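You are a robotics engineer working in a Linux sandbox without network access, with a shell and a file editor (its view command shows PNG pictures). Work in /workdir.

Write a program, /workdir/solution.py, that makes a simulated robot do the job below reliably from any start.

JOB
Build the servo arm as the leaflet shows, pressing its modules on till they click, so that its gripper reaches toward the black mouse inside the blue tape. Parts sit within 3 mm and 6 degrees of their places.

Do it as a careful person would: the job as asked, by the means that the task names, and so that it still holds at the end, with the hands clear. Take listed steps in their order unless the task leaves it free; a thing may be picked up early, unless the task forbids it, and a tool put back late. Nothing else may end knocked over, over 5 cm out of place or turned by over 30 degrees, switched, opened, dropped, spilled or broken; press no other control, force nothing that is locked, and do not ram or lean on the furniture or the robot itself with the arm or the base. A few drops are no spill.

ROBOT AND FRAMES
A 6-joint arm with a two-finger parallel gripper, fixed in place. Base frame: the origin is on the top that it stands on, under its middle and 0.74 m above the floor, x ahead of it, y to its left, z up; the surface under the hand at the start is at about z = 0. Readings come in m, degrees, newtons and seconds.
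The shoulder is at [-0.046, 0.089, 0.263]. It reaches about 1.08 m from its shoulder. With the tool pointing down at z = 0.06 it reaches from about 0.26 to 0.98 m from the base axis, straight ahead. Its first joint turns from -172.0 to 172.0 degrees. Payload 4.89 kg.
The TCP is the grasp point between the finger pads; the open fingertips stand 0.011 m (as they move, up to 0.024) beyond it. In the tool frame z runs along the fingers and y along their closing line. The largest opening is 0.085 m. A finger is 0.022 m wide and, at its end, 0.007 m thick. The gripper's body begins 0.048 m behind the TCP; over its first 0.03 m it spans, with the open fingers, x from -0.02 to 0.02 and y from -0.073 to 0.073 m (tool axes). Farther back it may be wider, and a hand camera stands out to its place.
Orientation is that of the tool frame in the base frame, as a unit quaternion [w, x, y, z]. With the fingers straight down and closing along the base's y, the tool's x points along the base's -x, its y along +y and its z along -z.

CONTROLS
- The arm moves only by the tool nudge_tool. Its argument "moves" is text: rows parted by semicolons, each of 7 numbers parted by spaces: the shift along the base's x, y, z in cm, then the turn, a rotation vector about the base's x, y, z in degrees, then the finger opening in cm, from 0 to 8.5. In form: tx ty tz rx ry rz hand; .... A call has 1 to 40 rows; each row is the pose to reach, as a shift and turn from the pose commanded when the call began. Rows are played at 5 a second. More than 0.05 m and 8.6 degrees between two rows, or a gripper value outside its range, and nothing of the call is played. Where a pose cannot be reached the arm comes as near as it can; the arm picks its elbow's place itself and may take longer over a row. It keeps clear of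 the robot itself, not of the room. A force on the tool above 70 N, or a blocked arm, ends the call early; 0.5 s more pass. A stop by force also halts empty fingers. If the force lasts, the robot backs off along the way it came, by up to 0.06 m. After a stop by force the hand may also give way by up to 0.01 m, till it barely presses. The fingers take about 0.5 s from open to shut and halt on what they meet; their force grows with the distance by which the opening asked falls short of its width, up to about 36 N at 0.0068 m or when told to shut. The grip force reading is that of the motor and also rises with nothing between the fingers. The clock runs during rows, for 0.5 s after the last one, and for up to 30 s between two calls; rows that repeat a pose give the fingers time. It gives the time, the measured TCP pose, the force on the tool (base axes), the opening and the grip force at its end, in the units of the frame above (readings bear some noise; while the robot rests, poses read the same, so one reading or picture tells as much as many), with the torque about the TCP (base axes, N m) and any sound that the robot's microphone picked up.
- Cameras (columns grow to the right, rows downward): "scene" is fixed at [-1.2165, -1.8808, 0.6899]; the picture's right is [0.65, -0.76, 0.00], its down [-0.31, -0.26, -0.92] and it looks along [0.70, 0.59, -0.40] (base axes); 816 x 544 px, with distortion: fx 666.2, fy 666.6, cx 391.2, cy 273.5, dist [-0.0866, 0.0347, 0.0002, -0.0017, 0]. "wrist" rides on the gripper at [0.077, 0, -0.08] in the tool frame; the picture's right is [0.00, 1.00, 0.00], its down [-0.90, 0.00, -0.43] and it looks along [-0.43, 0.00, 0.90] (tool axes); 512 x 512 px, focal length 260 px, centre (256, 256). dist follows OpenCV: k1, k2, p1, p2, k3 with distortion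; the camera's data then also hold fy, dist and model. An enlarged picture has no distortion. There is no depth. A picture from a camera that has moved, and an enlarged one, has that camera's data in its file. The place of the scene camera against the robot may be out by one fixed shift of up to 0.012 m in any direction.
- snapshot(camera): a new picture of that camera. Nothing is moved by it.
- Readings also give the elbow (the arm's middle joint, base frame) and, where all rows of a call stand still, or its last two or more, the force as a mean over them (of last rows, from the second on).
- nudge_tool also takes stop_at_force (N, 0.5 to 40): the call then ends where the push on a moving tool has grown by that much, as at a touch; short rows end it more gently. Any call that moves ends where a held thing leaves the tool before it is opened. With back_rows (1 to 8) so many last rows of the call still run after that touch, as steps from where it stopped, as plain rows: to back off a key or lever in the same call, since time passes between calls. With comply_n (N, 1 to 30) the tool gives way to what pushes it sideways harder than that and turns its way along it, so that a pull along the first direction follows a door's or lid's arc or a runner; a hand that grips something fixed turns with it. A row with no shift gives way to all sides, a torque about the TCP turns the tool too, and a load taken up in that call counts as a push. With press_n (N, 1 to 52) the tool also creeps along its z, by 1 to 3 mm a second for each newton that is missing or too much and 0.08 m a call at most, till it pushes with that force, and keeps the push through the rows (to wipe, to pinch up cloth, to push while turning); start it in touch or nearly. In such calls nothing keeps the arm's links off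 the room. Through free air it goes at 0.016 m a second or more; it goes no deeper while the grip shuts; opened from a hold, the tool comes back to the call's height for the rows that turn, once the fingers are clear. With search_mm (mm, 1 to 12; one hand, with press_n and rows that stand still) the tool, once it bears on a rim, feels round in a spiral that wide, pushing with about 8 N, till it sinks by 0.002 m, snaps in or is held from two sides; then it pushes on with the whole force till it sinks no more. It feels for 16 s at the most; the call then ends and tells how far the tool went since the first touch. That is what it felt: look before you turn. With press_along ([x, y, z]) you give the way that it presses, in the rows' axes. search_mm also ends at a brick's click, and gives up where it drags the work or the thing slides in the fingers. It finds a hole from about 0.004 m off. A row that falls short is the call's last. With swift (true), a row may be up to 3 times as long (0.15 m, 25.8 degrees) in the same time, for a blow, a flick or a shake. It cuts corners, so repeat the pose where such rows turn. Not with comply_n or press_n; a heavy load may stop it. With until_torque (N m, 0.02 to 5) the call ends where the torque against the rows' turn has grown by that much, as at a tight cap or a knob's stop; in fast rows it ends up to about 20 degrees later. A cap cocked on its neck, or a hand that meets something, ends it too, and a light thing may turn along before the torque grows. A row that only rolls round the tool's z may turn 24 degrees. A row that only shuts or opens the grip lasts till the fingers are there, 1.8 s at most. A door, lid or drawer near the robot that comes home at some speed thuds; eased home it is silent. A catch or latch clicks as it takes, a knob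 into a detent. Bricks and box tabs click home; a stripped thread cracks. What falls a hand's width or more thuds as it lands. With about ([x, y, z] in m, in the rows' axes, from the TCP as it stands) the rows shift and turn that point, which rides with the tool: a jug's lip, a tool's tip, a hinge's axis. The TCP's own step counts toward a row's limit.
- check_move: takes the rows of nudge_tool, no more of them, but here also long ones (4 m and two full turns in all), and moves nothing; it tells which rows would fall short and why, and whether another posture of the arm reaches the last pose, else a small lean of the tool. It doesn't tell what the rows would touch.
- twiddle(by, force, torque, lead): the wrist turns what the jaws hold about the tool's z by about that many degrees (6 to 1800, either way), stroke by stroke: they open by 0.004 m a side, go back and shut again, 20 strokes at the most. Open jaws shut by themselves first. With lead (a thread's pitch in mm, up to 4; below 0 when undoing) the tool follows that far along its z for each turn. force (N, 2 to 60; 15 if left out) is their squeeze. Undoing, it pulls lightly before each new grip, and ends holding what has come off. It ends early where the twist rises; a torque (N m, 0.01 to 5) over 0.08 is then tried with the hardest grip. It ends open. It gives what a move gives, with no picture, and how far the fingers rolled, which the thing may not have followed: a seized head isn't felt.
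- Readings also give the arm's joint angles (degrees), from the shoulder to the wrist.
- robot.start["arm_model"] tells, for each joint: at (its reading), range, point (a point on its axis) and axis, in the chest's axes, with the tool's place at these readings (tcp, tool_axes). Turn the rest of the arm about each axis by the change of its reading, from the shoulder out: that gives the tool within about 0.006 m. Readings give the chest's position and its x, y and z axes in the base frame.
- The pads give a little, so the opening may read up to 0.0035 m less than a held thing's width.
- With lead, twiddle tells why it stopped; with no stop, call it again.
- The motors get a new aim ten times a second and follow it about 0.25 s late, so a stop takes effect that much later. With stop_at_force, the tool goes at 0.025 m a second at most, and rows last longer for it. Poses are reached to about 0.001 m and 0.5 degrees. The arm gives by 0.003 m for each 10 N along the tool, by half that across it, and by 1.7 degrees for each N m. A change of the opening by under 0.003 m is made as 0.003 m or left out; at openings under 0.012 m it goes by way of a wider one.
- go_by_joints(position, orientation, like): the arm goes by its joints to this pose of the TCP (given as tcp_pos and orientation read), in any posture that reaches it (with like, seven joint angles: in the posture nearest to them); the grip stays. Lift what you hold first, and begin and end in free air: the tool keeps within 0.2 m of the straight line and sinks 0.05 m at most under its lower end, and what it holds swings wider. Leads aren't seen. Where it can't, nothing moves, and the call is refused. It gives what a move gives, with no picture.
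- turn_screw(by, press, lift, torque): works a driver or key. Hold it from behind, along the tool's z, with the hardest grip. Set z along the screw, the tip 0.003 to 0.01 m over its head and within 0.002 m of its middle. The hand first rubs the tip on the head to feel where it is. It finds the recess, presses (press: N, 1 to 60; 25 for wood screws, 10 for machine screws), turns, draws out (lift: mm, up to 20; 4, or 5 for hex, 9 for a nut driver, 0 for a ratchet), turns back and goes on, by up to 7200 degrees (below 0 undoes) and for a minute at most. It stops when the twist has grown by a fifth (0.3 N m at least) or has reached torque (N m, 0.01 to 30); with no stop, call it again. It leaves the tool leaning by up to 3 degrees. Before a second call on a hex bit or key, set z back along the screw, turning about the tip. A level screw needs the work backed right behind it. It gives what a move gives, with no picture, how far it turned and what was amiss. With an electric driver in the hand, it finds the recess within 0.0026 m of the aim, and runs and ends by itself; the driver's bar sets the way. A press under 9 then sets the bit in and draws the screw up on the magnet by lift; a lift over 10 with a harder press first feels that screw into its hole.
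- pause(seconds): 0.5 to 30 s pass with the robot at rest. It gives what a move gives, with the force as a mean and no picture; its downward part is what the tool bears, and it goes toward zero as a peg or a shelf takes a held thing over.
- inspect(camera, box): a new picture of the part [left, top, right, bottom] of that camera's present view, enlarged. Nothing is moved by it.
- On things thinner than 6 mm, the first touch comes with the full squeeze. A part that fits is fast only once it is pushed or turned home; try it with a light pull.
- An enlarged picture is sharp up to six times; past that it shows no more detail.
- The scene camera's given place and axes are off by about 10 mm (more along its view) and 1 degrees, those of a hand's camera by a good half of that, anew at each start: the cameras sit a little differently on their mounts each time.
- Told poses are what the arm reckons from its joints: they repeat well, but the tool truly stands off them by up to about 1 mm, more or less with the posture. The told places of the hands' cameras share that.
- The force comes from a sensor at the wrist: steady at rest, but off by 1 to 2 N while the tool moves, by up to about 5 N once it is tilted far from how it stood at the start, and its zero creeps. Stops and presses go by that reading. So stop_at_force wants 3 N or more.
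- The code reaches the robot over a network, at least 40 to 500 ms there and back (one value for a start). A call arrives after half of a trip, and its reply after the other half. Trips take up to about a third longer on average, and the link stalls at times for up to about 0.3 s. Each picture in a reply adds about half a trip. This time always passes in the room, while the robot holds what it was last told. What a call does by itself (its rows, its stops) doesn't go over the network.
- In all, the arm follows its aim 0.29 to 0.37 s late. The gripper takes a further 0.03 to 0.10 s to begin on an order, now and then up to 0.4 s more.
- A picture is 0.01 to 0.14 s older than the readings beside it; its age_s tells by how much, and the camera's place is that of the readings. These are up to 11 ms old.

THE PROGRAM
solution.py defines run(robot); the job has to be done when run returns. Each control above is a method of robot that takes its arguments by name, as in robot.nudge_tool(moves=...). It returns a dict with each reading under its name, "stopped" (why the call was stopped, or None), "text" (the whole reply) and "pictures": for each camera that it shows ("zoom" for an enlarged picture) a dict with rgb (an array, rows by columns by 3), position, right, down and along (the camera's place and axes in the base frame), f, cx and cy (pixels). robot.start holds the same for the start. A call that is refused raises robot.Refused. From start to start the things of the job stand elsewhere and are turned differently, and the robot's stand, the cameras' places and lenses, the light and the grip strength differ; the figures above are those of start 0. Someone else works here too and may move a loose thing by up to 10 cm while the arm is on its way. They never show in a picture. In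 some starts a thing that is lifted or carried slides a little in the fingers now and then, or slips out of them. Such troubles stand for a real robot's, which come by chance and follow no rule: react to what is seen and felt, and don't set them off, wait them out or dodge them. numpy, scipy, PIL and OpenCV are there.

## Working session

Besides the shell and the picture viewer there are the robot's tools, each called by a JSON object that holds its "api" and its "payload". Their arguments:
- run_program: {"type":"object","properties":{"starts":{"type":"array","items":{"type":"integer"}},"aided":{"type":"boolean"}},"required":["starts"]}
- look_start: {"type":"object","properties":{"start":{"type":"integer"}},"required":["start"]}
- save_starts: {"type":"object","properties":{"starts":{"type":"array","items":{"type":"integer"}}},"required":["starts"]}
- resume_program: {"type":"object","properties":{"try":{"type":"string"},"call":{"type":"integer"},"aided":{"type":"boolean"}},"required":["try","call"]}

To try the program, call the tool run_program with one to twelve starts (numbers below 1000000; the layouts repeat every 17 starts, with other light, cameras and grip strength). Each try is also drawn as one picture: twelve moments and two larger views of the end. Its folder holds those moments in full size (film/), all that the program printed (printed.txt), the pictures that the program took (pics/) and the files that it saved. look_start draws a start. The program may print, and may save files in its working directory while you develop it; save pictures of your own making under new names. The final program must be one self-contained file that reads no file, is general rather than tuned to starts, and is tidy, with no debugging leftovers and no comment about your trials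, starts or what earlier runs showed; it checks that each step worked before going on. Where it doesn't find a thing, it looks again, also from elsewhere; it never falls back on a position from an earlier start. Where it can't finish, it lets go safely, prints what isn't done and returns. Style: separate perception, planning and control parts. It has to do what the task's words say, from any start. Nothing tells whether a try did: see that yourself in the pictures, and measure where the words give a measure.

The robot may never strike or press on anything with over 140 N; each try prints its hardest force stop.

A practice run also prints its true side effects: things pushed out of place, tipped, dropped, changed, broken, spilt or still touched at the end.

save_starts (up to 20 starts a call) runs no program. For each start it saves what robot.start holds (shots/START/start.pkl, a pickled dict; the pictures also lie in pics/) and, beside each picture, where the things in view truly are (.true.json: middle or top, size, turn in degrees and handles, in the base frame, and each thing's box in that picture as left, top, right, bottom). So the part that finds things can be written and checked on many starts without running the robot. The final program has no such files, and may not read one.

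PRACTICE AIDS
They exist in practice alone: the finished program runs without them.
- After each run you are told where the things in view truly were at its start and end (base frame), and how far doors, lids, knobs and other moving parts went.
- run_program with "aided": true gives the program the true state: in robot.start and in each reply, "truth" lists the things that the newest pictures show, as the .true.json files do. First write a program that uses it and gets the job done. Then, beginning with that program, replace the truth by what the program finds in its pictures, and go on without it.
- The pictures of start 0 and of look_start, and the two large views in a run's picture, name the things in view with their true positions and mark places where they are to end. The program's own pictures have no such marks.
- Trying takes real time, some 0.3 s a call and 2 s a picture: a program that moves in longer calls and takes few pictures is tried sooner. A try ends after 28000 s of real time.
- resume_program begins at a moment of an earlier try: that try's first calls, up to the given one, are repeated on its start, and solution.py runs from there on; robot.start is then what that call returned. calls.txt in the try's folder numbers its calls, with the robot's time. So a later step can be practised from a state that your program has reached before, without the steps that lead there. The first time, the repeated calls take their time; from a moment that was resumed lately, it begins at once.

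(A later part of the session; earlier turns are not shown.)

```bash
cd /workdir; cat src/60_job.py
```

```text
class Scout:
    """Moves the hand about, and keeps the scene up to date from what its camera sees."""

    AHEAD = (120, 0, 392, 272)      # the part of the picture that looks along the fingers

    def __init__(self, robot):
        self.arm = Arm(robot)
        self.kinematics = Kinematics(robot.start)
        self.scene = Scene(table=LEAFLET.high[2])
        self.load = None
        self.doubtful = []          # the parts that the survey saw poorly or not at all
        self.glimpses = {}          # name of a loose part: the last views that showed it as it lies

    def space(self, without=None):
        return Space(self.kinematics, self.scene, without)

    def go(self, tool, opening=None, then=()):
        """Travels to a pose, if there is a free way to it and the arm can go on to the poses after it."""
        arm = self.arm
        if not self.kinematics.reaches(arm.aim):
            arm.move(self.kinematics.eased(arm.aim, arm.roll), speed=0.5)
        cruise = 0 if self.load else self.scene.table + 175
        ways = routes(self.space(), arm.aim, tool, max(opening or 0, arm.width), self.load, cruise)
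        for way in itertools.islice(ways, 3):
            if arm.can_follow(way, then):
                arm.follow(way, opening)
                return True
        return False

    def face(self, spot, distance, yaw=0, lean=(0, 0), unhidden=False):
        """Brings the camera over a spot, with the hand empty and open; tells whether it could."""
        tools = viewpoints(self.space(), self.arm.lens, spot, distance, yaw, lean, unhidden)
        return any(self.go(tool, FULL_OPENING) for tool in itertools.islice(tools, 6))

    def look_round(self, spot, distance, radius, leans, unhidden=False):
        """Enlarged views of the table round a spot, one for each wished lean."""
        ring = np.add(spot, [radius * heading(angle) for angle in range(0, 360, 30)])
        yaw = -100 if apply(inverse(self.scene.board), spot)[1] > 0 else 100
        return [self.arm.view(ring, 1.1) for lean in leans if self.face(spot, distance, yaw, lean, unhidden)]

    def find_board(self):
        """Finds the board, and with it the camera's true place on the hand."""
        arm, kinematics = self.arm, self.kinematics
        start = kinematics.coordinates(arm.aim)
        arm.move(kinematics.tool_at([start[0], max(start[1], 465), max(start[2], 380), *start[3:]]), FULL_OPENING)
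        for bearing in (0, 35, -35, 70, -70):
            if not self.go(kinematics.tool_at([bearing, 465, 420, 0, 0, bearing])):
                continue
            view = arm.view()
            arm.lens.table = table_colour([view])
            board = find_board(view, kinematics.shoulder * (1, 1, 0) + 600 * heading(bearing))
            if board is None:
                continue
            wishes = ((0, (0, 0)), (0, (20, 0)), (70, (0, 20)), (130, (10, 0)), (-70, (-10, -20)), (-150, (0, 0)))
            views = [arm.view(apply(board, BOARD.points))
                     for yaw, lean in wishes if self.face(board[:3, 3], 440, yaw, lean)]
            if len(views) >= 4:
                rough = guess_mount(arm.lens, views, [fit_board(board, view).place for view in views])
                board = calibrate_fully(arm.lens, views, rough)
                if board is not None:
                    self.scene.board = pose(board[:3, 3], yaw=yaw_of(board))
                    return
            arm.lens.mount = TOLD_MOUNT.copy()
        raise Trouble('the base board was not found')

    def sweep(self, columns, rows, distance):
        """A wide and an enlarged view from over each of some points in the board's frame."""
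        views = []
        for number, x in enumerate(columns):
            for y in rows[::1 if number % 2 else -1]:
                spot = apply(self.scene.board, (x, y, 0))
                if self.kinematics.serves(spot) and self.face(spot, distance, -100 if y > 0 else 100):
                    views += [self.arm.view(), self.arm.view(window=self.AHEAD)]
        return views

    def survey(self):
        """Finds the parts and all else that stands round the board."""
        scene = self.scene
        kinds = {name: (part.shape, part.period) for name, part in PARTS.items()} | {'stand': (STAND, 180)}
        views = self.sweep((-400, -200, 0, 200, 400), (-200, 0, 200), 470)
        self.arm.lens.table = table_colour(views[1::2])
        leaflets = [(LEAFLET, place) for place in find_leaflets(views, scene.board)]
        found = {}
        for rows in ((), (-100, 100), (-290, 0, 230)):
            views += self.sweep((-500, -300, -100, 100, 300, 440), rows, 430)
            relief = Relief(Grid.about(scene.board, (660, 440), 4.0), views)
            known = [(BOARD, scene.board)] + leaflets + [(kinds[name][0], found[name][1]) for name in found]
            spots = [spot for spot in relief.spots(known) if self.kinematics.serves(spot)]
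            found |= recognise({name: kind for name, kind in kinds.items() if name not in found}, spots, views, known)
            if found.keys() >= PARTS.keys():
                break
        self.doubtful = [name for name in PARTS if name not in found or found[name][0] < SURE_MERIT]
        scene.table = scene.board[2, 3]
        scene.loose = {name: found[name][1] for name in PARTS if name in found}
        scene.fixtures = leaflets + [(STAND, found[name][1]) for name in found if name not in PARTS]
        scene.clutter = relief.clutter(scene.things())
        scene.enclose()

    def sightings(self, name):
        """Looks for a part, first where it was thought to be and then all over the table: (merit, pose) in turn."""
        part, scene = PARTS[name], self.scene
        regions = [(apply(scene.board, (x, 0, 0)), 330, 480) for x in (-280, 280)]
        if name in scene.loose:
            spot = np.r_[foot(part.shape, scene.loose[name])[:2], scene.table]
            regions = [(spot, 150, 340), (spot, 300, 480)] + regions
        for middle, reach, distance in regions:
            views = self.look_round(middle, distance, reach + 20, ((20, 0), (0, 20), (0, -20)))
            others = scene.around(middle, 1.5 * reach, name)
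            guesses = [(merit, place) for tile in tiles(middle, reach) if views
                       for merit, place in seek(part, views, scene.floors(*tile), others)
                       if self.kinematics.serves(foot(part.shape, place))]
            for merit, place in far_apart(part.shape, guesses, 4):
                plain = merit > 0.8 and foot(part.shape, place)[2] < scene.table + 5 and not part.shape.words
                yield (merit, place) if plain else self.look_closely(name, place)

    def search(self, name):
        """Looks for a part till it is clearly seen, else takes the best sighting; tells whether there was one."""
        best, found = LEAST_MERIT, None
        self.glimpses.pop(name, None)
        for merit, place in self.sightings(name):
            if merit > min(best + 0.05, CLEAR_MERIT):
                best, found = merit, place
            if best > CLEAR_MERIT:
                break
        if found is not None:
            self.scene.note(name, found)
        return found is not None

    def find_again(self, name):
        if not self.search(name):
            raise Trouble(f'the {name} was not found')

    def look_closely(self, name, guess):
        """Looks from several sides at what may be a part: (merit, pose)."""
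        part, scene = PARTS[name], self.scene
        spot = apply(guess, part.shape.middle)
        views = self.look_round(spot, 270, part.shape.radius + 35, ((0, 0), (30, 0), (-10, 30), (-10, -30)), True)
        if len(views) < 2:
            return 0.0, guess
        return study(part, guess, views, scene.levels(spot), scene.around(spot, 150, name))

    def find_board_again(self):
        scene = self.scene
        views = self.look_round(scene.board[:3, 3], 520, 260, ((20, 0), (0, 20), (0, -20)))
        found = refit_board(scene.assembly(), scene.board, views) if views else None
        if found is None or not np.nanmedian(found.support) > 0.5:
            raise Trouble('the base board was not found')
        scene.board = found.place

    def check(self, name, least=LEAST_MERIT):
        """Looks at a loose part from where the hand is; tells whether it is about where it should be."""
        part, place = PARTS[name], self.scene.loose[name]
        view, earlier = self.arm.view(apply(place, part.shape.corners), 1.7), self.glimpses.pop(name, [])
        merit, seen = examine(part, place, [view], self.scene.around(place[:3, 3], 120, name), earlier)
        if merit > least:
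            self.scene.loose[name], self.glimpses[name] = seen, earlier[-3:] + [view]
        return merit > least


class Builder(Scout):
    """Takes the parts and builds them in."""

    def __init__(self, robot):
        super().__init__(robot)
        self.taken_at = None        # the tool's pose when it shut on the load
        self.in_hand = None         # how the load looked when its hold was last known
        self.unsure = set()         # the things that have to be looked for
        self.shaken = False         # whether something fell since the parts that lie free on the board were checked

    def holding(self):
        return self.load is not None and self.arm.width > 0.5 * self.load.width and self.arm.opening == 0

    def locate(self):
        """Looks for all things whose place is not sure."""
        while self.doubtful:
            self.search(self.doubtful.pop())
            self.scene.enclose()
        if 'board' in self.unsure:
            self.find_board_again()
            self.unsure.discard('board')
        for name in [name for name in PARTS if name in self.unsure]:
            self.find_again(name)
            self.unsure.discard(name)

    def take(self, name, planner):
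        """Picks a part up as a planner says, and gives what it planned for it; None if there is no plan."""
        scene, confirmed = self.scene, False
        for _ in range(8):
            plan, expected = planner(), scene.loose[name]
            if plan is None:
                return None
            pick, goal = plan
            if not self.go(pick.hover, pick.opening, [pick.tool]):
                scene.barred.append(pick.tool)
            elif self.check(name) or confirmed:
                if is_near(expected, scene.loose[name], 3, 4):
                    self.grip(pick, scene.loose[name] @ inverse(expected) @ pick.tool)
                    return goal
            else:
                self.find_again(name)
                confirmed = coincide(PARTS[name].shape, expected, scene.loose[name], 4)
        self.unsure.add(name)
        raise Trouble(f'the {name} could not be approached')

    def grip(self, pick, tool):
        """Goes down on a part, shuts the fingers, and lifts it."""
        arm, load = self.arm, replace(pick.load)
        place = tool @ load.hold
        arm.move(tool @ pose((0, 0, -35)))
        self.unsure.add(load.name)
        self.glimpses.pop(load.name, None)
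        if arm.feel(tool, 7):
            self.scene.barred.append(tool)
            raise Trouble(f'the fingers met something at the {load.name}')
        arm.fingers(0, 4)
        if not (-load.width / 2 if pick.rough else -4.5) < arm.width - load.width < 2.5:
            arm.fingers(pick.opening)
            self.scene.barred.append(tool)
            raise Trouble(f'the fingers did not close on the {load.name}')
        load.hold = load.hold.copy()
        load.hold[[0, 2], 3] = (inverse(arm.tool) @ place)[[0, 2], 3]
        self.in_hand = fit_hold(load.shape, load.hold, arm.view(apply(place, load.shape.corners), 1.4),
                                self.scene.around(place[:3, 3], 80, load.name))
        self.load, self.taken_at = load, tool
        del self.scene.loose[load.name]
        self.unsure.discard(load.name)
        arm.move(shifted(arm.aim, (0, 0, 2 if pick.rough else 26)))

    def carry(self, end, height):
        """Travels to some height over a pose of the tool, if the arm can go on to that pose and draw back from it."""
        return self.go(shifted(end, (0, 0, height)), then=[end, end @ pose((0, 0, -HOVER))])

    def bring(self, place, height):
        """Carries the load to some height over a pose, and gives a view of it there."""
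        arm, load = self.arm, self.load
        end = place @ inverse(load.hold)
        if not self.carry(end, height):
            self.scene.barred.append(end)
            raise Trouble(f'there is no way to carry the {load.name}')
        if not self.holding():
            raise Trouble(f'the {load.name} slipped out')
        view = arm.view(np.r_[apply(arm.tool @ load.hold, load.shape.corners), apply(place, load.shape.corners)], 1.4)
        slide = slide_in_hand(load.shape, self.in_hand, view, self.scene.around(place[:3, 3], 150))
        if slide is None:
            raise Trouble(f'the {load.name} has moved far in the fingers')
        load.hold, self.in_hand.place = slide @ load.hold, slide @ self.in_hand.place
        return view

    def let_go(self):
        """Opens the fingers, draws the hand back, and gives the pose in which the load was left."""
        arm, load = self.arm, self.load
        arm.ease()
        place = arm.tool @ load.hold
        arm.fingers(min(load.width + 9, FULL_OPENING))
        self.load, self.scene.loose[load.name] = None, place
        arm.move(arm.aim @ pose((0, 0, -HOVER)))
        return place

    def put_down(self, place, final):
        """Lets the load go on the table in one pose, from which it is to come to rest in another."""
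        name = self.load.name
        self.bring(place, 26)
        self.arm.feel(shifted(place @ inverse(self.load.hold), (0, 0, -4)), 4, 2.0)
        self.let_go()
        self.scene.loose[name] = final
        if not (is_near(place, final, 1, 1) and self.check(name, 0.7)):
            self.unsure.add(name)

    def aim_at(self, name, seat):
        """Brings the load over its seat: (the seat as it is found, the tool's pose that puts the load home)."""
        scene, load, part = self.scene, self.load, PARTS[name]
        for height in sorted({0, part.mate[2]}, reverse=True):
            view = self.bring(scene.board @ scene.true_seat(name, seat), height + part.travel + 35)
        if part.clicks and angle_between(-load.hold[:3, 2], np.array(Z)) > MOST_TILT:
            raise Trouble(f'the {name} has tilted in the fingers')
        held = view.tool @ load.hold
        if part.is_disc:
            load.hold = spun(load.hold, part.mate, fit_spin(load.shape, held, view, []))
        if part.parent:
            under, place = PARTS[part.parent], scene.board @ scene.built[part.parent]
            others = [thing for thing in scene.around(place[:3, 3], 150) if thing[0] is not under.shape]
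            twist = fit_spin(under.shape, place, view, others + [(load.shape, held)])
            if abs(twist) > PLAY:
                scene.built[part.parent] = spun(scene.built[part.parent], under.mate, twist)
        seat = scene.true_seat(name, seat)
        return seat, self.board_under(part, seat, view) @ seat @ inverse(load.hold)

    def board_under(self, part, seat, view):
        """The board's pose as a view of the load over its seat shows it; a clear view of its deck corrects it."""
        scene, others = self.scene, [(part.shape, view.tool @ self.load.hold)]
        found = fit_mate(scene.assembly(), scene.board, apply(seat, part.mate), [view], others, 4 if part.parent else 6)
        clear = found.support[0] > 0.88 and not part.parent
        if found.support[0] < 0.4 or difference(found.place, scene.board)[0] > (6 if clear else 3):
            self.unsure.add('board')
            raise Trouble('the board is not where it was')
        if clear:
            scene.board = pose(np.r_[found.place[:2, 3], scene.table], yaw=yaw_of(found.place))
        return found.place if found.support[0] > 0.6 else scene.board

    def insert(self, part, end):
        """Lowers the load till it has slid on to its seat; tells whether it has."""
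        arm = self.arm

        def sunk():
            return arm.tool[2, 3] - end[2, 3] < max(part.travel - 4, 4)

        if not is_near(arm.aim, shifted(end, (0, 0, arm.aim[2, 3] - end[2, 3])), 1, 1):
            arm.move(shifted(end, (0, 0, part.travel + 35)), speed=0.5)
        if arm.feel(shifted(end, (0, 0, part.travel + 6)), 6):
            return False
        unloaded = arm.force
        arm.feel(shifted(end, (0, 0, -2 if part.clicks else -4)), 5, 1.5)
        if part.keyed_unseen and not sunk():
            self.feel_for_key(apply(self.load.hold, part.mate), sunk, unloaded)
        if not sunk():
            arm.play([arm.aim] * 5, press_n=10)
        if not (sunk() or part.keyed_unseen):
            arm.play([arm.aim] * 5, press_n=10, search_mm=3)
        return sunk() or arm.clicked()

    def feel_for_key(self, mouth, sunk, unloaded):
        """Turns the load under a light push till its socket drops on to the peg, which a dip on the way points to.

        It turns about the socket's mouth, a point in the tool's frame.
        """
        arm = self.arm
        step, push, lowest_yet = np.copysign(7, arm.roll), 7, np.inf

        def spin(angle):
            slack, pivot = 0.1 * (arm.force - unloaded) * (1, 1, 0), apply(arm.aim, mouth)
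            arm.play([pose(pivot + slack * share, yaw=angle * share) @ shifted(arm.aim, -pivot)
                      for share in (0.2, 0.4, 0.6, 0.8, 1, 1, 1)], press_n=push)

        for _ in range(22):
            spin(step)
            if arm.torque[2] * np.sign(step) < -0.15:
                spin(-2 * np.sign(step))
            if sunk():
                return
            if arm.tool[2, 3] > lowest_yet + 0.4:
                step, push, lowest_yet = np.copysign(4, -step), 10, np.inf
            lowest_yet = min(lowest_yet, arm.tool[2, 3])

    def press(self, end, forces):
        """Presses harder and harder till there is a click, or the tool has sunk too far."""
        arm = self.arm
        for force in forces:
            if not arm.clicked() and arm.tool[2, 3] > end[2, 3] - 3.5:
                arm.play([arm.aim] * 5, press_n=force)
        arm.ease()

    def push_home(self, name, place):
        """Presses on top of a part with the shut fingertips, if it is seen to stand on its seat."""
        arm = self.arm
        if not (self.check(name) and is_near(place, self.scene.loose[name], 5, 5)):
            return
        end = plan_push(self.space(name), name, place)
        if end is not None and self.go(shifted(end, (0, 0, 30)), 0, [end]):
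            arm.feel(shifted(end, (0, 0, -2)), 5, 1.5)
            self.press(end, (15, 22, 28, 34))
            arm.move(shifted(end, (0, 0, HOVER)), FULL_OPENING)

    def seat(self, name, planned):
        """Puts the load in its place, presses it home and checks it."""
        arm, scene, part = self.arm, self.scene, PARTS[name]
        for _ in range(3):
            seat, end = self.aim_at(name, planned)
            arm.sounds.clear()
            if self.insert(part, end):
                break
            arm.ease()
            arm.move(shifted(arm.aim, (0, 0, part.travel + 25)), speed=0.5)
        else:
            raise Trouble(f'the {name} does not go on')
        if part.clicks:
            self.press(end, (12, 18, 22, 26))
        self.let_go()
        place = scene.loose[name] = scene.board @ seat
        if part.clicks and not arm.clicked():
            self.push_home(name, place)
        if not (part.clicks and arm.clicked()):
            if not self.check(name):
                self.unsure |= {name, 'board'}
            if part.clicks or name in self.unsure or not is_near(place, scene.loose[name], 2.2, 4):
                raise Trouble(f'the {name} is not home')
        del scene.loose[name]
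        scene.built[name] = seat

    def remedy(self, name):
        """Moves a part to where it is easier to take; tells whether that could be done."""
        goal = self.take(name, lambda: plan_remedy(self.kinematics, self.scene, name))
        if goal is not None:
            (released, final), hold = goal, self.load.hold
            self.put_down(released, final)
            self.locate()
            if self.scene.loose[name][2, 2] < final[2, 2] - 0.2:
                self.scene.mishaps.append((name, hold, released[2, :3]))
        return goal is not None

    def drag(self, name):
        """Drags a part that cannot be lifted; tells whether that could be done."""
        shift = self.take(name, lambda: plan_drag(self.space(name), name, self.scene.loose[name]))
        if shift is not None:
            self.arm.feel(shifted(self.arm.aim, shift), 12)
            self.let_go()
            self.unsure.add(name)
            self.locate()
        return shift is not None

    def clear_away(self, name):
        """Moves a part from where it lies; first a neighbour, if that keeps the hand from it."""
        scene = self.scene
        if self.remedy(name):
            return
        other = blocker(self.kinematics, scene, name)
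        if other in scene.built:
            scene.loose[other] = scene.board @ scene.built.pop(other)
        if not (other and self.remedy(other) and self.remedy(name)) and not self.drag(name):
            scene.barred.clear()
            self.unsure.add(name)
            raise Trouble(f'the hand finds no room at the {name}')

    def look_ahead(self, name):
        """Before a tall part goes on, moves the later parts that it would put out of reach."""
        if PARTS[name].seat[2] + PARTS[name].shape.high[2] > 130:
            for later in [other for other in self.scene.loose if other != name]:
                space = Space(self.kinematics, self.scene.before(later), later)
                if not easy_to_seat(space, later, self.scene.loose[later]) and \
                        easy_to_seat(self.space(later), later, self.scene.loose[later]) or \
                        plan_seating(space, later, self.scene.loose[later]) is None:
                    self.remedy(later)

    def review(self):
        """Looks whether the parts that do not click are still in their places; those that are not count as loose."""
        scene = self.scene
        for name in scene.lying_free():
            part, place = PARTS[name], scene.board @ scene.built[name]
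            views = self.look_round(place[:3, 3], 300, part.shape.radius + 30, ((0, 0), (20, 20)), True)
            if not views:
                continue
            seat = scene.built.pop(name)
            merit, seen = examine(part, place, views, scene.around(place[:3, 3], 150))
            board = fit_mate(scene.assembly(), scene.board, seat[:3, 3], views, [(part.shape, seen)], 4)
            if np.nan_to_num(board.support).mean() > 0.7:
                place = board.place @ seat
            if merit > LEAST_MERIT and is_near(place, seen, 2.4, 4.5):
                scene.built[name] = seat
            else:
                scene.loose[name] = seen if merit > LEAST_MERIT else place
                self.find_again(name)
                if is_near(place, scene.loose[name], 2.4, 4.5):
                    scene.built[name] = seat
                    del scene.loose[name]
        self.shaken = False

    def recover(self):
        """Gets the hand empty and clear after some trouble."""
        arm, scene, load = self.arm, self.scene, self.load
        arm.play([arm.aim] * 2)
        if self.holding():
            arm.ease()
            arm.move(shifted(arm.aim, (0, 0, 20)), speed=0.5)
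            return self.set_aside()
        if load is not None:
            place = arm.tool @ load.hold
            scene.loose[load.name] = shifted(place, (0, 0, scene.table - foot(load.shape, place)[2]))
            scene.barred.append(self.taken_at)
            self.unsure.add(load.name)
            self.load, self.shaken = None, True
        self.back_off()

    def back_off(self):
        """Draws the empty hand back a little; where the arm cannot go that way, it takes another free one."""
        arm, space = self.arm, self.space()
        needed = min(space.room(arm.aim, arm.width), 5) - 1
        others = (shifted(arm.aim, (0, 0, 40)), self.kinematics.eased(arm.aim, arm.roll))
        free = [end for end in others if space.room_along(straight(arm.aim, end, 10), arm.width) > max(needed, 0)]
        for end in [arm.aim @ pose((0, 0, -40))] + free:
            if self.kinematics.reaches(end) and arm.can_follow([end]):
                return arm.move(end, speed=0.5)

    def set_aside(self):
        """Lays the load down on a free spot by touch alone: upright if it nearly is, else as it is turned now."""
        arm, load, space = self.arm, self.load, self.space()
        place = arm.tool @ load.hold
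        if place[2, 2] > 0.9:
            place = pose(place[:3, 3], yaw=yaw_of(place))
        under = foot(load.shape, place)
        for spot in free_spots(space, load.shape, under):
            end = shifted(place, spot - under) @ inverse(load.hold)
            roomy = space.room(shifted(end, (0, 0, 8)), load.width + 12, load) > 6
            if roomy and self.carry(end, 35):
                arm.feel(shifted(end, (0, 0, -10)), 4, 2.0)
                self.let_go()
                self.unsure.add(load.name)
                return
        raise Trouble(f'there is no room to lay the {load.name} down')

    def advance(self, name):
        """Builds a part in, or does the next thing that this needs."""
        scene = self.scene
        if name not in scene.loose:
            self.find_again(name)
        for other in scene.in_the_way(name):
            self.clear_away(other)
        if self.next_part() == name:
            self.look_ahead(name)
            seat = self.take(name, lambda: plan_seating(self.space(name), name, scene.loose[name]))
            if seat is None:
                self.clear_away(name)
            else:
                self.seat(name, seat)

    def next_part(self):
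        return next((name for name in PARTS if name not in self.scene.built), None)

    def build(self):
        """Builds all parts in, in their order, and tries again after trouble."""
        tries, troubled = collections.Counter(), False
        while tries[self.next_part()] < MOST_TRIES:
            tries[self.next_part()] += 1
            try:
                if troubled:
                    self.recover()
                    troubled = False
                self.locate()
                if self.shaken or self.next_part() is None:
                    self.review()
                if self.next_part() is None:
                    return
                self.advance(self.next_part())
            except SETBACKS as trouble:
                print(f'Trying again: {trouble}.')
                troubled = True

    def withdraw(self):
        """Ends with the hand empty and well above everything."""
        for _ in range(3):
            try:
                if self.load is not None:
                    self.recover()
                if self.scene.board is not None:
                    self.face(self.scene.board[:3, 3], 520)
                return
            except SETBACKS as trouble:
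                print(f'While withdrawing: {trouble}.')


def run(robot):
    builder = Builder(robot)
    try:
        builder.find_board()
        builder.survey()
        builder.build()
    except Exception as trouble:
        print(f'Stopped: {trouble}.')
    builder.withdraw()
    left = [name for name in PARTS if name not in builder.scene.built]
    print('Not built in: ' + ', '.join(left) if left else 'The servo arm is built.')
```

```bash
cd /workdir; sed -n 1,380p src/40_planning.py
```

```text
# ======================================================================================
# Planning
# ======================================================================================

HOVER = 60.0                # how far before a grasp the hand stops to look
EASY_REACH = 620.0          # the distance from the shoulder at which the arm moves most freely
PLAY = 1.2                  # by how much a socket can turn on its peg
SAFE_TIP = 24.0             # how far past its balance a part is best let go, as its true weight is not known
STANDING = 0.9995           # the cosine of the tilt up to which a part counts as upright


class Kinematics:
    """The arm's joint angles and links for a tool pose, with the elbow up and the wrist down."""

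    def __init__(self, start):
        model = start['arm_model']
        points, axes = np.array(model['point']) * 1000, np.array(model['axis'])
        side = axes[1]
        self.shoulder = np.array(start['chest position']) * 1000 + points[0]
        self.offset = (points[6] - points[0]) @ side
        self.upper, self.fore = (np.linalg.norm(np.cross(points[b] - points[a], side)) for a, b in ((1, 3), (3, 4)))
        self.wrist = abs((points[6] - points[4]) @ axes[5])
        self.hand = (np.array(model['tcp']) * 1000 - points[5]) @ axes[6]
        self.limits = np.delete(np.array(model['range']), 2, axis=0) + [3, -3]
        self.limits[1, 0] = -13         # the elbow stays out of the space behind the robot
        self.limits[2] = (9, 157)
        self.limits[4] = (25, 155)

    def solve(self, tool):
        """Joint angles and the links as (end, end, radius); None where the pose is out of reach."""
        along = tool[:3, 2]
        centre = tool[:3, 3] - self.hand * along
        x, y, _ = centre - self.shoulder
        if np.hypot(x, y) < self.offset + 12:
            return None
        swing = np.degrees(np.arctan2(y, x) - np.arcsin(self.offset / np.hypot(x, y)))
        ahead, side = heading(swing), heading(swing + 90)
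        stub = unit(np.array([-along[2] * side[1], along[2] * side[0], along[0] * side[1] - along[1] * side[0]]))
        knuckle = centre - self.wrist * stub
        out, up = (knuckle - self.shoulder) @ ahead, knuckle[2] - self.shoulder[2]
        cosine = (out ** 2 + up ** 2 - self.upper ** 2 - self.fore ** 2) / (2 * self.upper * self.fore)
        if abs(cosine) > 1:
            return None
        bend = np.arccos(cosine)
        lean = np.arctan2(out, up) - np.arctan2(self.fore * np.sin(bend), self.upper + self.fore * cosine)
        pitch = lean + bend - np.arctan2(-stub[2], stub @ ahead)
        roll = np.arctan2(tool[:3, 1] @ stub, -tool[:3, 0] @ stub)
        joints = np.r_[swing, np.degrees([lean, bend, pitch, np.arccos(np.clip(along @ side, -1, 1)), roll])]
        if (joints < self.limits[:, 0]).any() or (joints > self.limits[:, 1]).any():
            return None
        elbow = self.shoulder + self.upper * (ahead * np.sin(lean) + np.array(Z) * np.cos(lean))
        aside = self.offset * side
        fore_end = knuckle - aside + 14 * unit(knuckle - aside - elbow)
        links = [(self.shoulder + aside, elbow + aside, 62), (elbow, elbow + aside, 62), (elbow, fore_end, 50),
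                 (knuckle - aside - 20 * side, knuckle, 46), (knuckle - 35 * stub, centre, 44),
                 (centre - 35 * along, centre + 90 * along, 44)]
        return joints, links

    def reaches(self, tool):
        return self.solve(tool) is not None

    def eased(self, tool, roll):
        """A pose close by that takes the joints away from their ends."""
        outward = unit((tool[:3, 3] - self.shoulder) * (1, 1, 0))
        shift = 12 * outward * np.sign(EASY_REACH - self.radius(tool[:3, 3]))
        return shifted(tool, shift) @ pose(yaw=np.clip(roll, -165, 165) - roll)

    def roll(self, tool):
        return self.solve(tool)[0][5]

    def radius(self, points):
        return np.linalg.norm((points - self.shoulder)[..., :2], axis=-1)

    def serves(self, point):
        """Whether a point lies clear of the robot's own base and not far beyond its reach."""
        return 160 < self.radius(point) < 1170

    def bearing(self, point):
        return np.degrees(np.arctan2(point[1] - self.shoulder[1], point[0] - self.shoulder[0]))

    def coordinates(self, tool):
        """Bearing, radius, height, lean (x, y) and yaw; the yaw follows the last joint's winding."""
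        x, y, _ = tool[:3, 3] - self.shoulder
        along = tool[:3, 2]
        lean = unit([along[1], -along[0], 0]) * np.degrees(np.arccos(np.clip(-along[2], -1, 1)))
        bearing, yaw = np.degrees(np.arctan2(y, x)), yaw_of(turn(-lean) @ tool[:3, :3] @ DOWNWARD)
        solved = self.solve(tool)
        wound = solved[0][0] - solved[0][5] if solved else bearing
        return np.array([bearing, np.hypot(x, y), tool[2, 3], lean[0], lean[1], wound + wrap(yaw - wound)])

    def tool_at(self, values):
        bearing, radius, height, lean_x, lean_y, yaw = values
        place = np.r_[self.shoulder[:2] + radius * heading(bearing)[:2], height]
        return pose(place, turn((lean_x, lean_y, 0)) @ turn((0, 0, yaw)) @ DOWNWARD)


@dataclass
class Scene:
    """What the robot knows of the table."""
    table: float                                    # the height below which nothing may go
    board: np.ndarray = None
    wall: np.ndarray = None                         # a frame whose y axis points out of the free space
    ground: np.ndarray = None                       # the sides of a region that surely is table
    loose: dict = field(default_factory=dict)       # name of a part: its pose
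    built: dict = field(default_factory=dict)       # name of a part: its pose on the board
    fixtures: list = field(default_factory=list)    # (shape, pose)
    clutter: np.ndarray = field(default_factory=lambda: np.zeros((0, 3)))
    barred: list = field(default_factory=list)      # poses of the tool that it could not get to
    mishaps: list = field(default_factory=list)     # (name, hold, way up) of releases after which a part fell wrong

    def structure(self):
        """The board and the parts on it as (shape, pose) in the board's frame."""
        return [(BOARD, np.eye(4))] + [(PARTS[name].shape, place) for name, place in self.built.items()]

    def lying_free(self):
        """The parts on the board that no click holds."""
        return [name for name in self.built if not PARTS[name].clicks]

    def assembly(self):
        """The same as one shape."""
        return Shape(*[Solid(solid.material, apply(place, solid.points))
                       for shape, place in self.structure() for solid in shape.solids])

    def things(self, without=None):
        """All known things as (shape, pose)."""
        found = [(PARTS[name].shape, place) for name, place in self.loose.items() if name != without] + self.fixtures
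        if self.board is not None:
            found += [(shape, self.board @ place) for shape, place in self.structure()]
        return found

    def around(self, point, distance, without=None):
        """The known things that come within about a distance of a point, seen from above."""
        return [(shape, place) for shape, place in self.things(without)
                if np.linalg.norm((apply(place, shape.middle) - point)[:2]) < distance + shape.radius]

    def floors(self, spot, reach):
        """The levels near a spot on which a dropped part may lie, as (middle, reach)."""
        tops = collections.defaultdict(list)
        for solid in self.assembly().solids:
            corners = apply(self.board, solid.points)
            if np.linalg.norm((corners - spot)[:, :2], axis=1).min() < reach or not tops:
                tops[round((solid.high[2] - DECK) / 14)].append(corners)
        found = [(np.r_[spot[:2], self.table], reach)]
        for level, corners in tops.items():
            low, high = (pick(np.concatenate(corners), 0)[:2] for pick in (np.min, np.max))
            low, high = np.maximum(low - 15, spot[:2] - reach), np.minimum(high + 15, spot[:2] + reach)
            if (low < high).all():
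                found.append((np.r_[(low + high) / 2, self.table + DECK + 14 * level], (high - low).max() / 2))
        return found

    def levels(self, point):
        """The heights of the table, and of the board if it lies near a point."""
        over_board = (np.abs(apply(inverse(self.board), point)[:2]) < BOARD.high[:2] + 20).all()
        return [self.table] + [self.table + DECK] * int(over_board)

    def cloud(self, without=None):
        return np.concatenate([apply(place, surface(shape)) for shape, place in self.things(without)] + [self.clutter])

    def before(self, name):
        """The scene as it will be when it is a part's turn."""
        done = list(PARTS)[:list(PARTS).index(name)]
        return replace(self, built={**{other: pose(PARTS[other].seat) for other in done}, **self.built},
                       loose={other: place for other, place in self.loose.items() if other not in done})

    def enclose(self):
        """Bounds the free space by the leaflets' backs, and takes what lies between the known things for table."""
        corners = np.concatenate([apply(place, shape.corners) for shape, place in self.things()])
        self.wall = self.board @ pose((0, max(apply(inverse(self.board), corners)[:, 1].max(), 380), 0))
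        feet = np.concatenate([apply(place, shape.corners) for shape, place in self.things() if shape is not LEAFLET])
        self.ground = ConvexHull(feet[:, :2]).equations

    def note(self, name, place):
        """Takes in where a part was found; what was taken for clutter there is that part."""
        self.loose[name] = place
        lifted = np.c_[self.clutter[:, :2], np.full(len(self.clutter), apply(place, PARTS[name].shape.middle)[2])]
        self.clutter = self.clutter[PARTS[name].shape.gap(apply(inverse(place), lifted)) > 16]

    def true_seat(self, name, seat):
        """A part's seat as the part under it really stands; the play of their joint takes up some of a twist."""
        part = PARTS[name]
        if not part.parent:
            return seat
        under = self.built[part.parent]
        twist = wrap(yaw_of(under), PARTS[part.parent].period)
        error = under @ inverse(pose(PARTS[part.parent].seat, yaw=yaw_of(under) - twist))
        return spun(error @ seat, part.mate, -np.clip(twist, -PLAY, PLAY))

    def in_the_way(self, name):
        """The loose parts that lie where a part is to go."""
        seated = [(PARTS[name].shape, self.board @ pose(PARTS[name].seat))]
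        return [other for other, place in self.loose.items()
                if other != name and overlaps(PARTS[other].shape, place, seated, -4.0)]

    def bars(self, tool):
        return any(is_near(tool, other, 12, 8) for other in self.barred)


def box_gaps(boxes, points):
    """The least distance from each box to some points."""
    if not len(points):
        return np.full(len(boxes), np.inf)
    outside = np.maximum(boxes[:, None, 0] - points, points - boxes[:, None, 1])
    return (np.sqrt((np.maximum(outside, 0) ** 2).sum(2)) + np.minimum(outside.max(2), 0)).min(1)


def distances_to_line(points, first, second):
    share = np.clip((points - first) @ (second - first) / ((second - first) ** 2).sum(), 0, 1)
    return np.linalg.norm(points - first - share[:, None] * (second - first), axis=1)


CORNERS = np.array(list(itertools.product((0, 1), repeat=3)))


def box_corners(boxes, frame):
    return apply(frame, boxes[:, CORNERS, np.arange(3)])


def lowest(boxes, frame):
    return box_corners(boxes, frame)[..., 2].min()


@dataclass
class Load:
    """A part in the fingers."""
    name: str
    width: float            # between the pads
    hold: np.ndarray        # the part's pose in the tool's frame

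    @property
    def shape(self):
        return PARTS[self.name].shape


class Space:
    """Tells how far the hand, its load and the arm keep from the things on the table."""

    def __init__(self, kinematics, scene, without=None):
        self.kinematics, self.scene, self.table = kinematics, scene, scene.table
        cloud = scene.cloud(without)
        self.points = cloud[cloud[:, 0].argsort()]
        self.columns = self.points.T.copy()
        tall = cloud[cloud[:, 2] > 45]
        self.tall = tall[np.unique(np.round(tall / 10), axis=0, return_index=True)[1]]

    def near(self, boxes, frame, within):
        """The least gap between some boxes and the things, counted up to a limit."""
        bounds = np.array([boxes[:, 0].min(0) - within, boxes[:, 1].max(0) + within])
        corners = box_corners(bounds[None], frame)[0]
        low, high = corners.min(0), corners.max(0)
        slab = slice(*np.searchsorted(self.columns[0], (low[0], high[0])))
        _, y, z = self.columns[:, slab]
        close = self.points[slab][(y > low[1]) & (y < high[1]) & (z > low[2]) & (z < high[2])]
        local = (close - frame[:3, 3]) @ frame[:3, :3]
        return min(box_gaps(boxes, local[((local > bounds[0]) & (local < bounds[1])).all(1)]).min(), within)

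    def room(self, tool, opening, load=None, within=30.0):
        """The least gap, counted up to a limit; below zero where the pose is blocked or out of reach."""
        solved = self.kinematics.solve(tool)
        if solved is None:
            return -100.0
        boxes = hand_boxes(opening)
        if lowest(boxes[:2], tool) < self.table + 1.2:
            return -100.0
        gap = min(self.near(boxes[:6], tool, within), self.near(boxes[6:], tool, within),
                  lowest(boxes[4:], tool) - self.table)
        if self.scene.wall is not None:
            gap = min(gap, -box_corners(boxes, inverse(self.scene.wall) @ tool)[..., 1].max())
        for first, second, radius in solved[1][2:]:
            gap = min(gap, min(first[2], second[2]) - radius - self.table)
        for first, second, radius in solved[1]:
            if len(self.tall) and min(first[2], second[2]) - radius - within < self.tall[:, 2].max():
                gap = min(gap, distances_to_line(self.tall, first, second).min() - radius - 6)
        if load is not None:
            place = tool @ load.hold
            gap = min(gap, self.near(load.shape.bounds, place, within), foot(load.shape, place)[2] - self.table)
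        return gap

    def sees(self, eye, spot):
        """Whether nothing tall stands between an eye and a spot."""
        return not len(self.tall) or distances_to_line(self.tall, spot + 40 * unit(eye - spot), eye).min() > 18

    def room_along(self, tools, opening, load=None, needed=-99.0):
        least = np.inf
        for tool in tools:
            least = min(least, self.room(tool, opening, load))
            if least < needed:
                break
        return least


def straight(first, second, spacing=20.0):
    """Poses on the straight way between two poses, without the first."""
    shift, spin = second[:3, 3] - first[:3, 3], turn_of(second[:3, :3] @ first[:3, :3].T)
    count = int(max(np.linalg.norm(shift) / spacing, np.linalg.norm(spin) / 6)) + 1
    return [pose(first[:3, 3] + shift * k / count, turn(spin * k / count) @ first[:3, :3]) for k in range(1, count + 1)]


def arc(kinematics, first, second, height):
    """Poses that rise to a height, swing over and sink again; lower where the reach demands it."""
    start, goal = kinematics.coordinates(first), kinematics.coordinates(second)
    change = goal - start
    length = np.hypot(np.radians(change[0]) * max(start[1], goal[1]), change[1])
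    count = int(max(length / 22, (abs(change[5]) + np.hypot(*change[3:5])) / 6)) + 1
    corners = []
    for share in np.linspace(0, 1, count + 1):
        values = start + share * change
        for level in np.r_[np.arange(height, min(start[2], goal[2]), -12.0), values[2]]:
            tool = kinematics.tool_at(np.r_[values[:2], level, values[3:]])
            if kinematics.reaches(tool):
                corners.append(tool)
                break
        else:
            return None
    corners = [first] + corners + [second]
    legs = [(a, b) for a, b in zip(corners, corners[1:]) if max(difference(a, b)) > 0.01]
    return [tool for a, b in legs for tool in straight(a, b, 25)] or [second]


def arcs(space, first, second, opening, load=None, cruise=0.0, margin=22.0):
    """Ways between two poses: those that keep a margin, the lowest first, and then the roomiest of the others."""
    ends = min(space.room(first, opening, load), space.room(second, opening, load))
    needed = min(margin, ends - 1.5)
    least, tight = min(3.0, needed - 1), []
    for height in max(first[2, 3], second[2, 3], cruise) + np.array([0, 25, 50, 80, 115, 150, 200, 260, 330]):
        tools = arc(space.kinematics, first, second, height)
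        if tools is None:
            continue
        between = [tool for tool in tools if min(np.linalg.norm((tool - end)[:2, 3]) for end in (first, second)) > 35]
        room = space.room_along(tools, opening, load, least)
        if room >= needed and space.room_along(between, opening, load, margin) >= margin:
            yield tools
        elif room > least:
            tight.append((room - height / 100, tools))
    yield from (tools for _, tools in sorted(tight, key=score, reverse=True))


def way_out(space, tool, opening, load):
    """Poses that lead from a pose to one from which the hand can rise, if something overhangs it."""
    needed = min(space.room(tool, opening, load), 10) - 1.5
    for distance in (0, 40, 80, 130):
        options = []
        for angle in range(0, 360, 30 if distance else 360):
            way = straight(tool, shifted(tool, distance * (heading(angle) + (0, 0, 0.15))), 10)
            above = [shifted(way[-1], (0, 0, rise)) for rise in range(20, 240, 20)]
            above = list(itertools.takewhile(space.kinematics.reaches, above))
            room = space.room_along(way + above, opening, load, needed)
            if room >= needed:
                options.append((room + space.room(way[-1], opening, load), way))
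        if options:
            return max(options, key=score)[1]
    return [tool]


def routes(space, first, second, opening, load=None, cruise=0.0):
    """Ways between two poses: arcs from one to the other, or else arcs that begin and end a little aside."""
    direct = arcs(space, first, second, opening, load, cruise)
    best = next(direct, None)
    if best is not None:
        yield best
        yield from direct
    else:
        out, back = (way_out(space, end, opening, load) for end in (first, second))
        for between in arcs(space, out[-1], back[-1], opening, load, cruise):
            yield out + between + back[::-1] + [second]


def attitude(yaw, toward=0.0, lean=0.0):
    """The tool's axes: turned by a yaw, and leaning so that the fingers point toward a bearing."""
    return turn(heading(toward - 90) * lean) @ turn((0, 0, yaw)) @ DOWNWARD


def viewpoints(space, lens, spot, distance, yaw, lean, unhidden=False):
    """Free poses from which the camera sees a spot along the fingers.

    Those come first that are nearest to a wished yaw and lean (outward, leftward), both from the spot's bearing.
    """
    bearing = space.kinematics.bearing(spot)
    options = itertools.product((0, 50, -50, 100, -100, 180), range(-40, 41, 10), (-30, -20, 0, 20, 30), (0, 90))
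```

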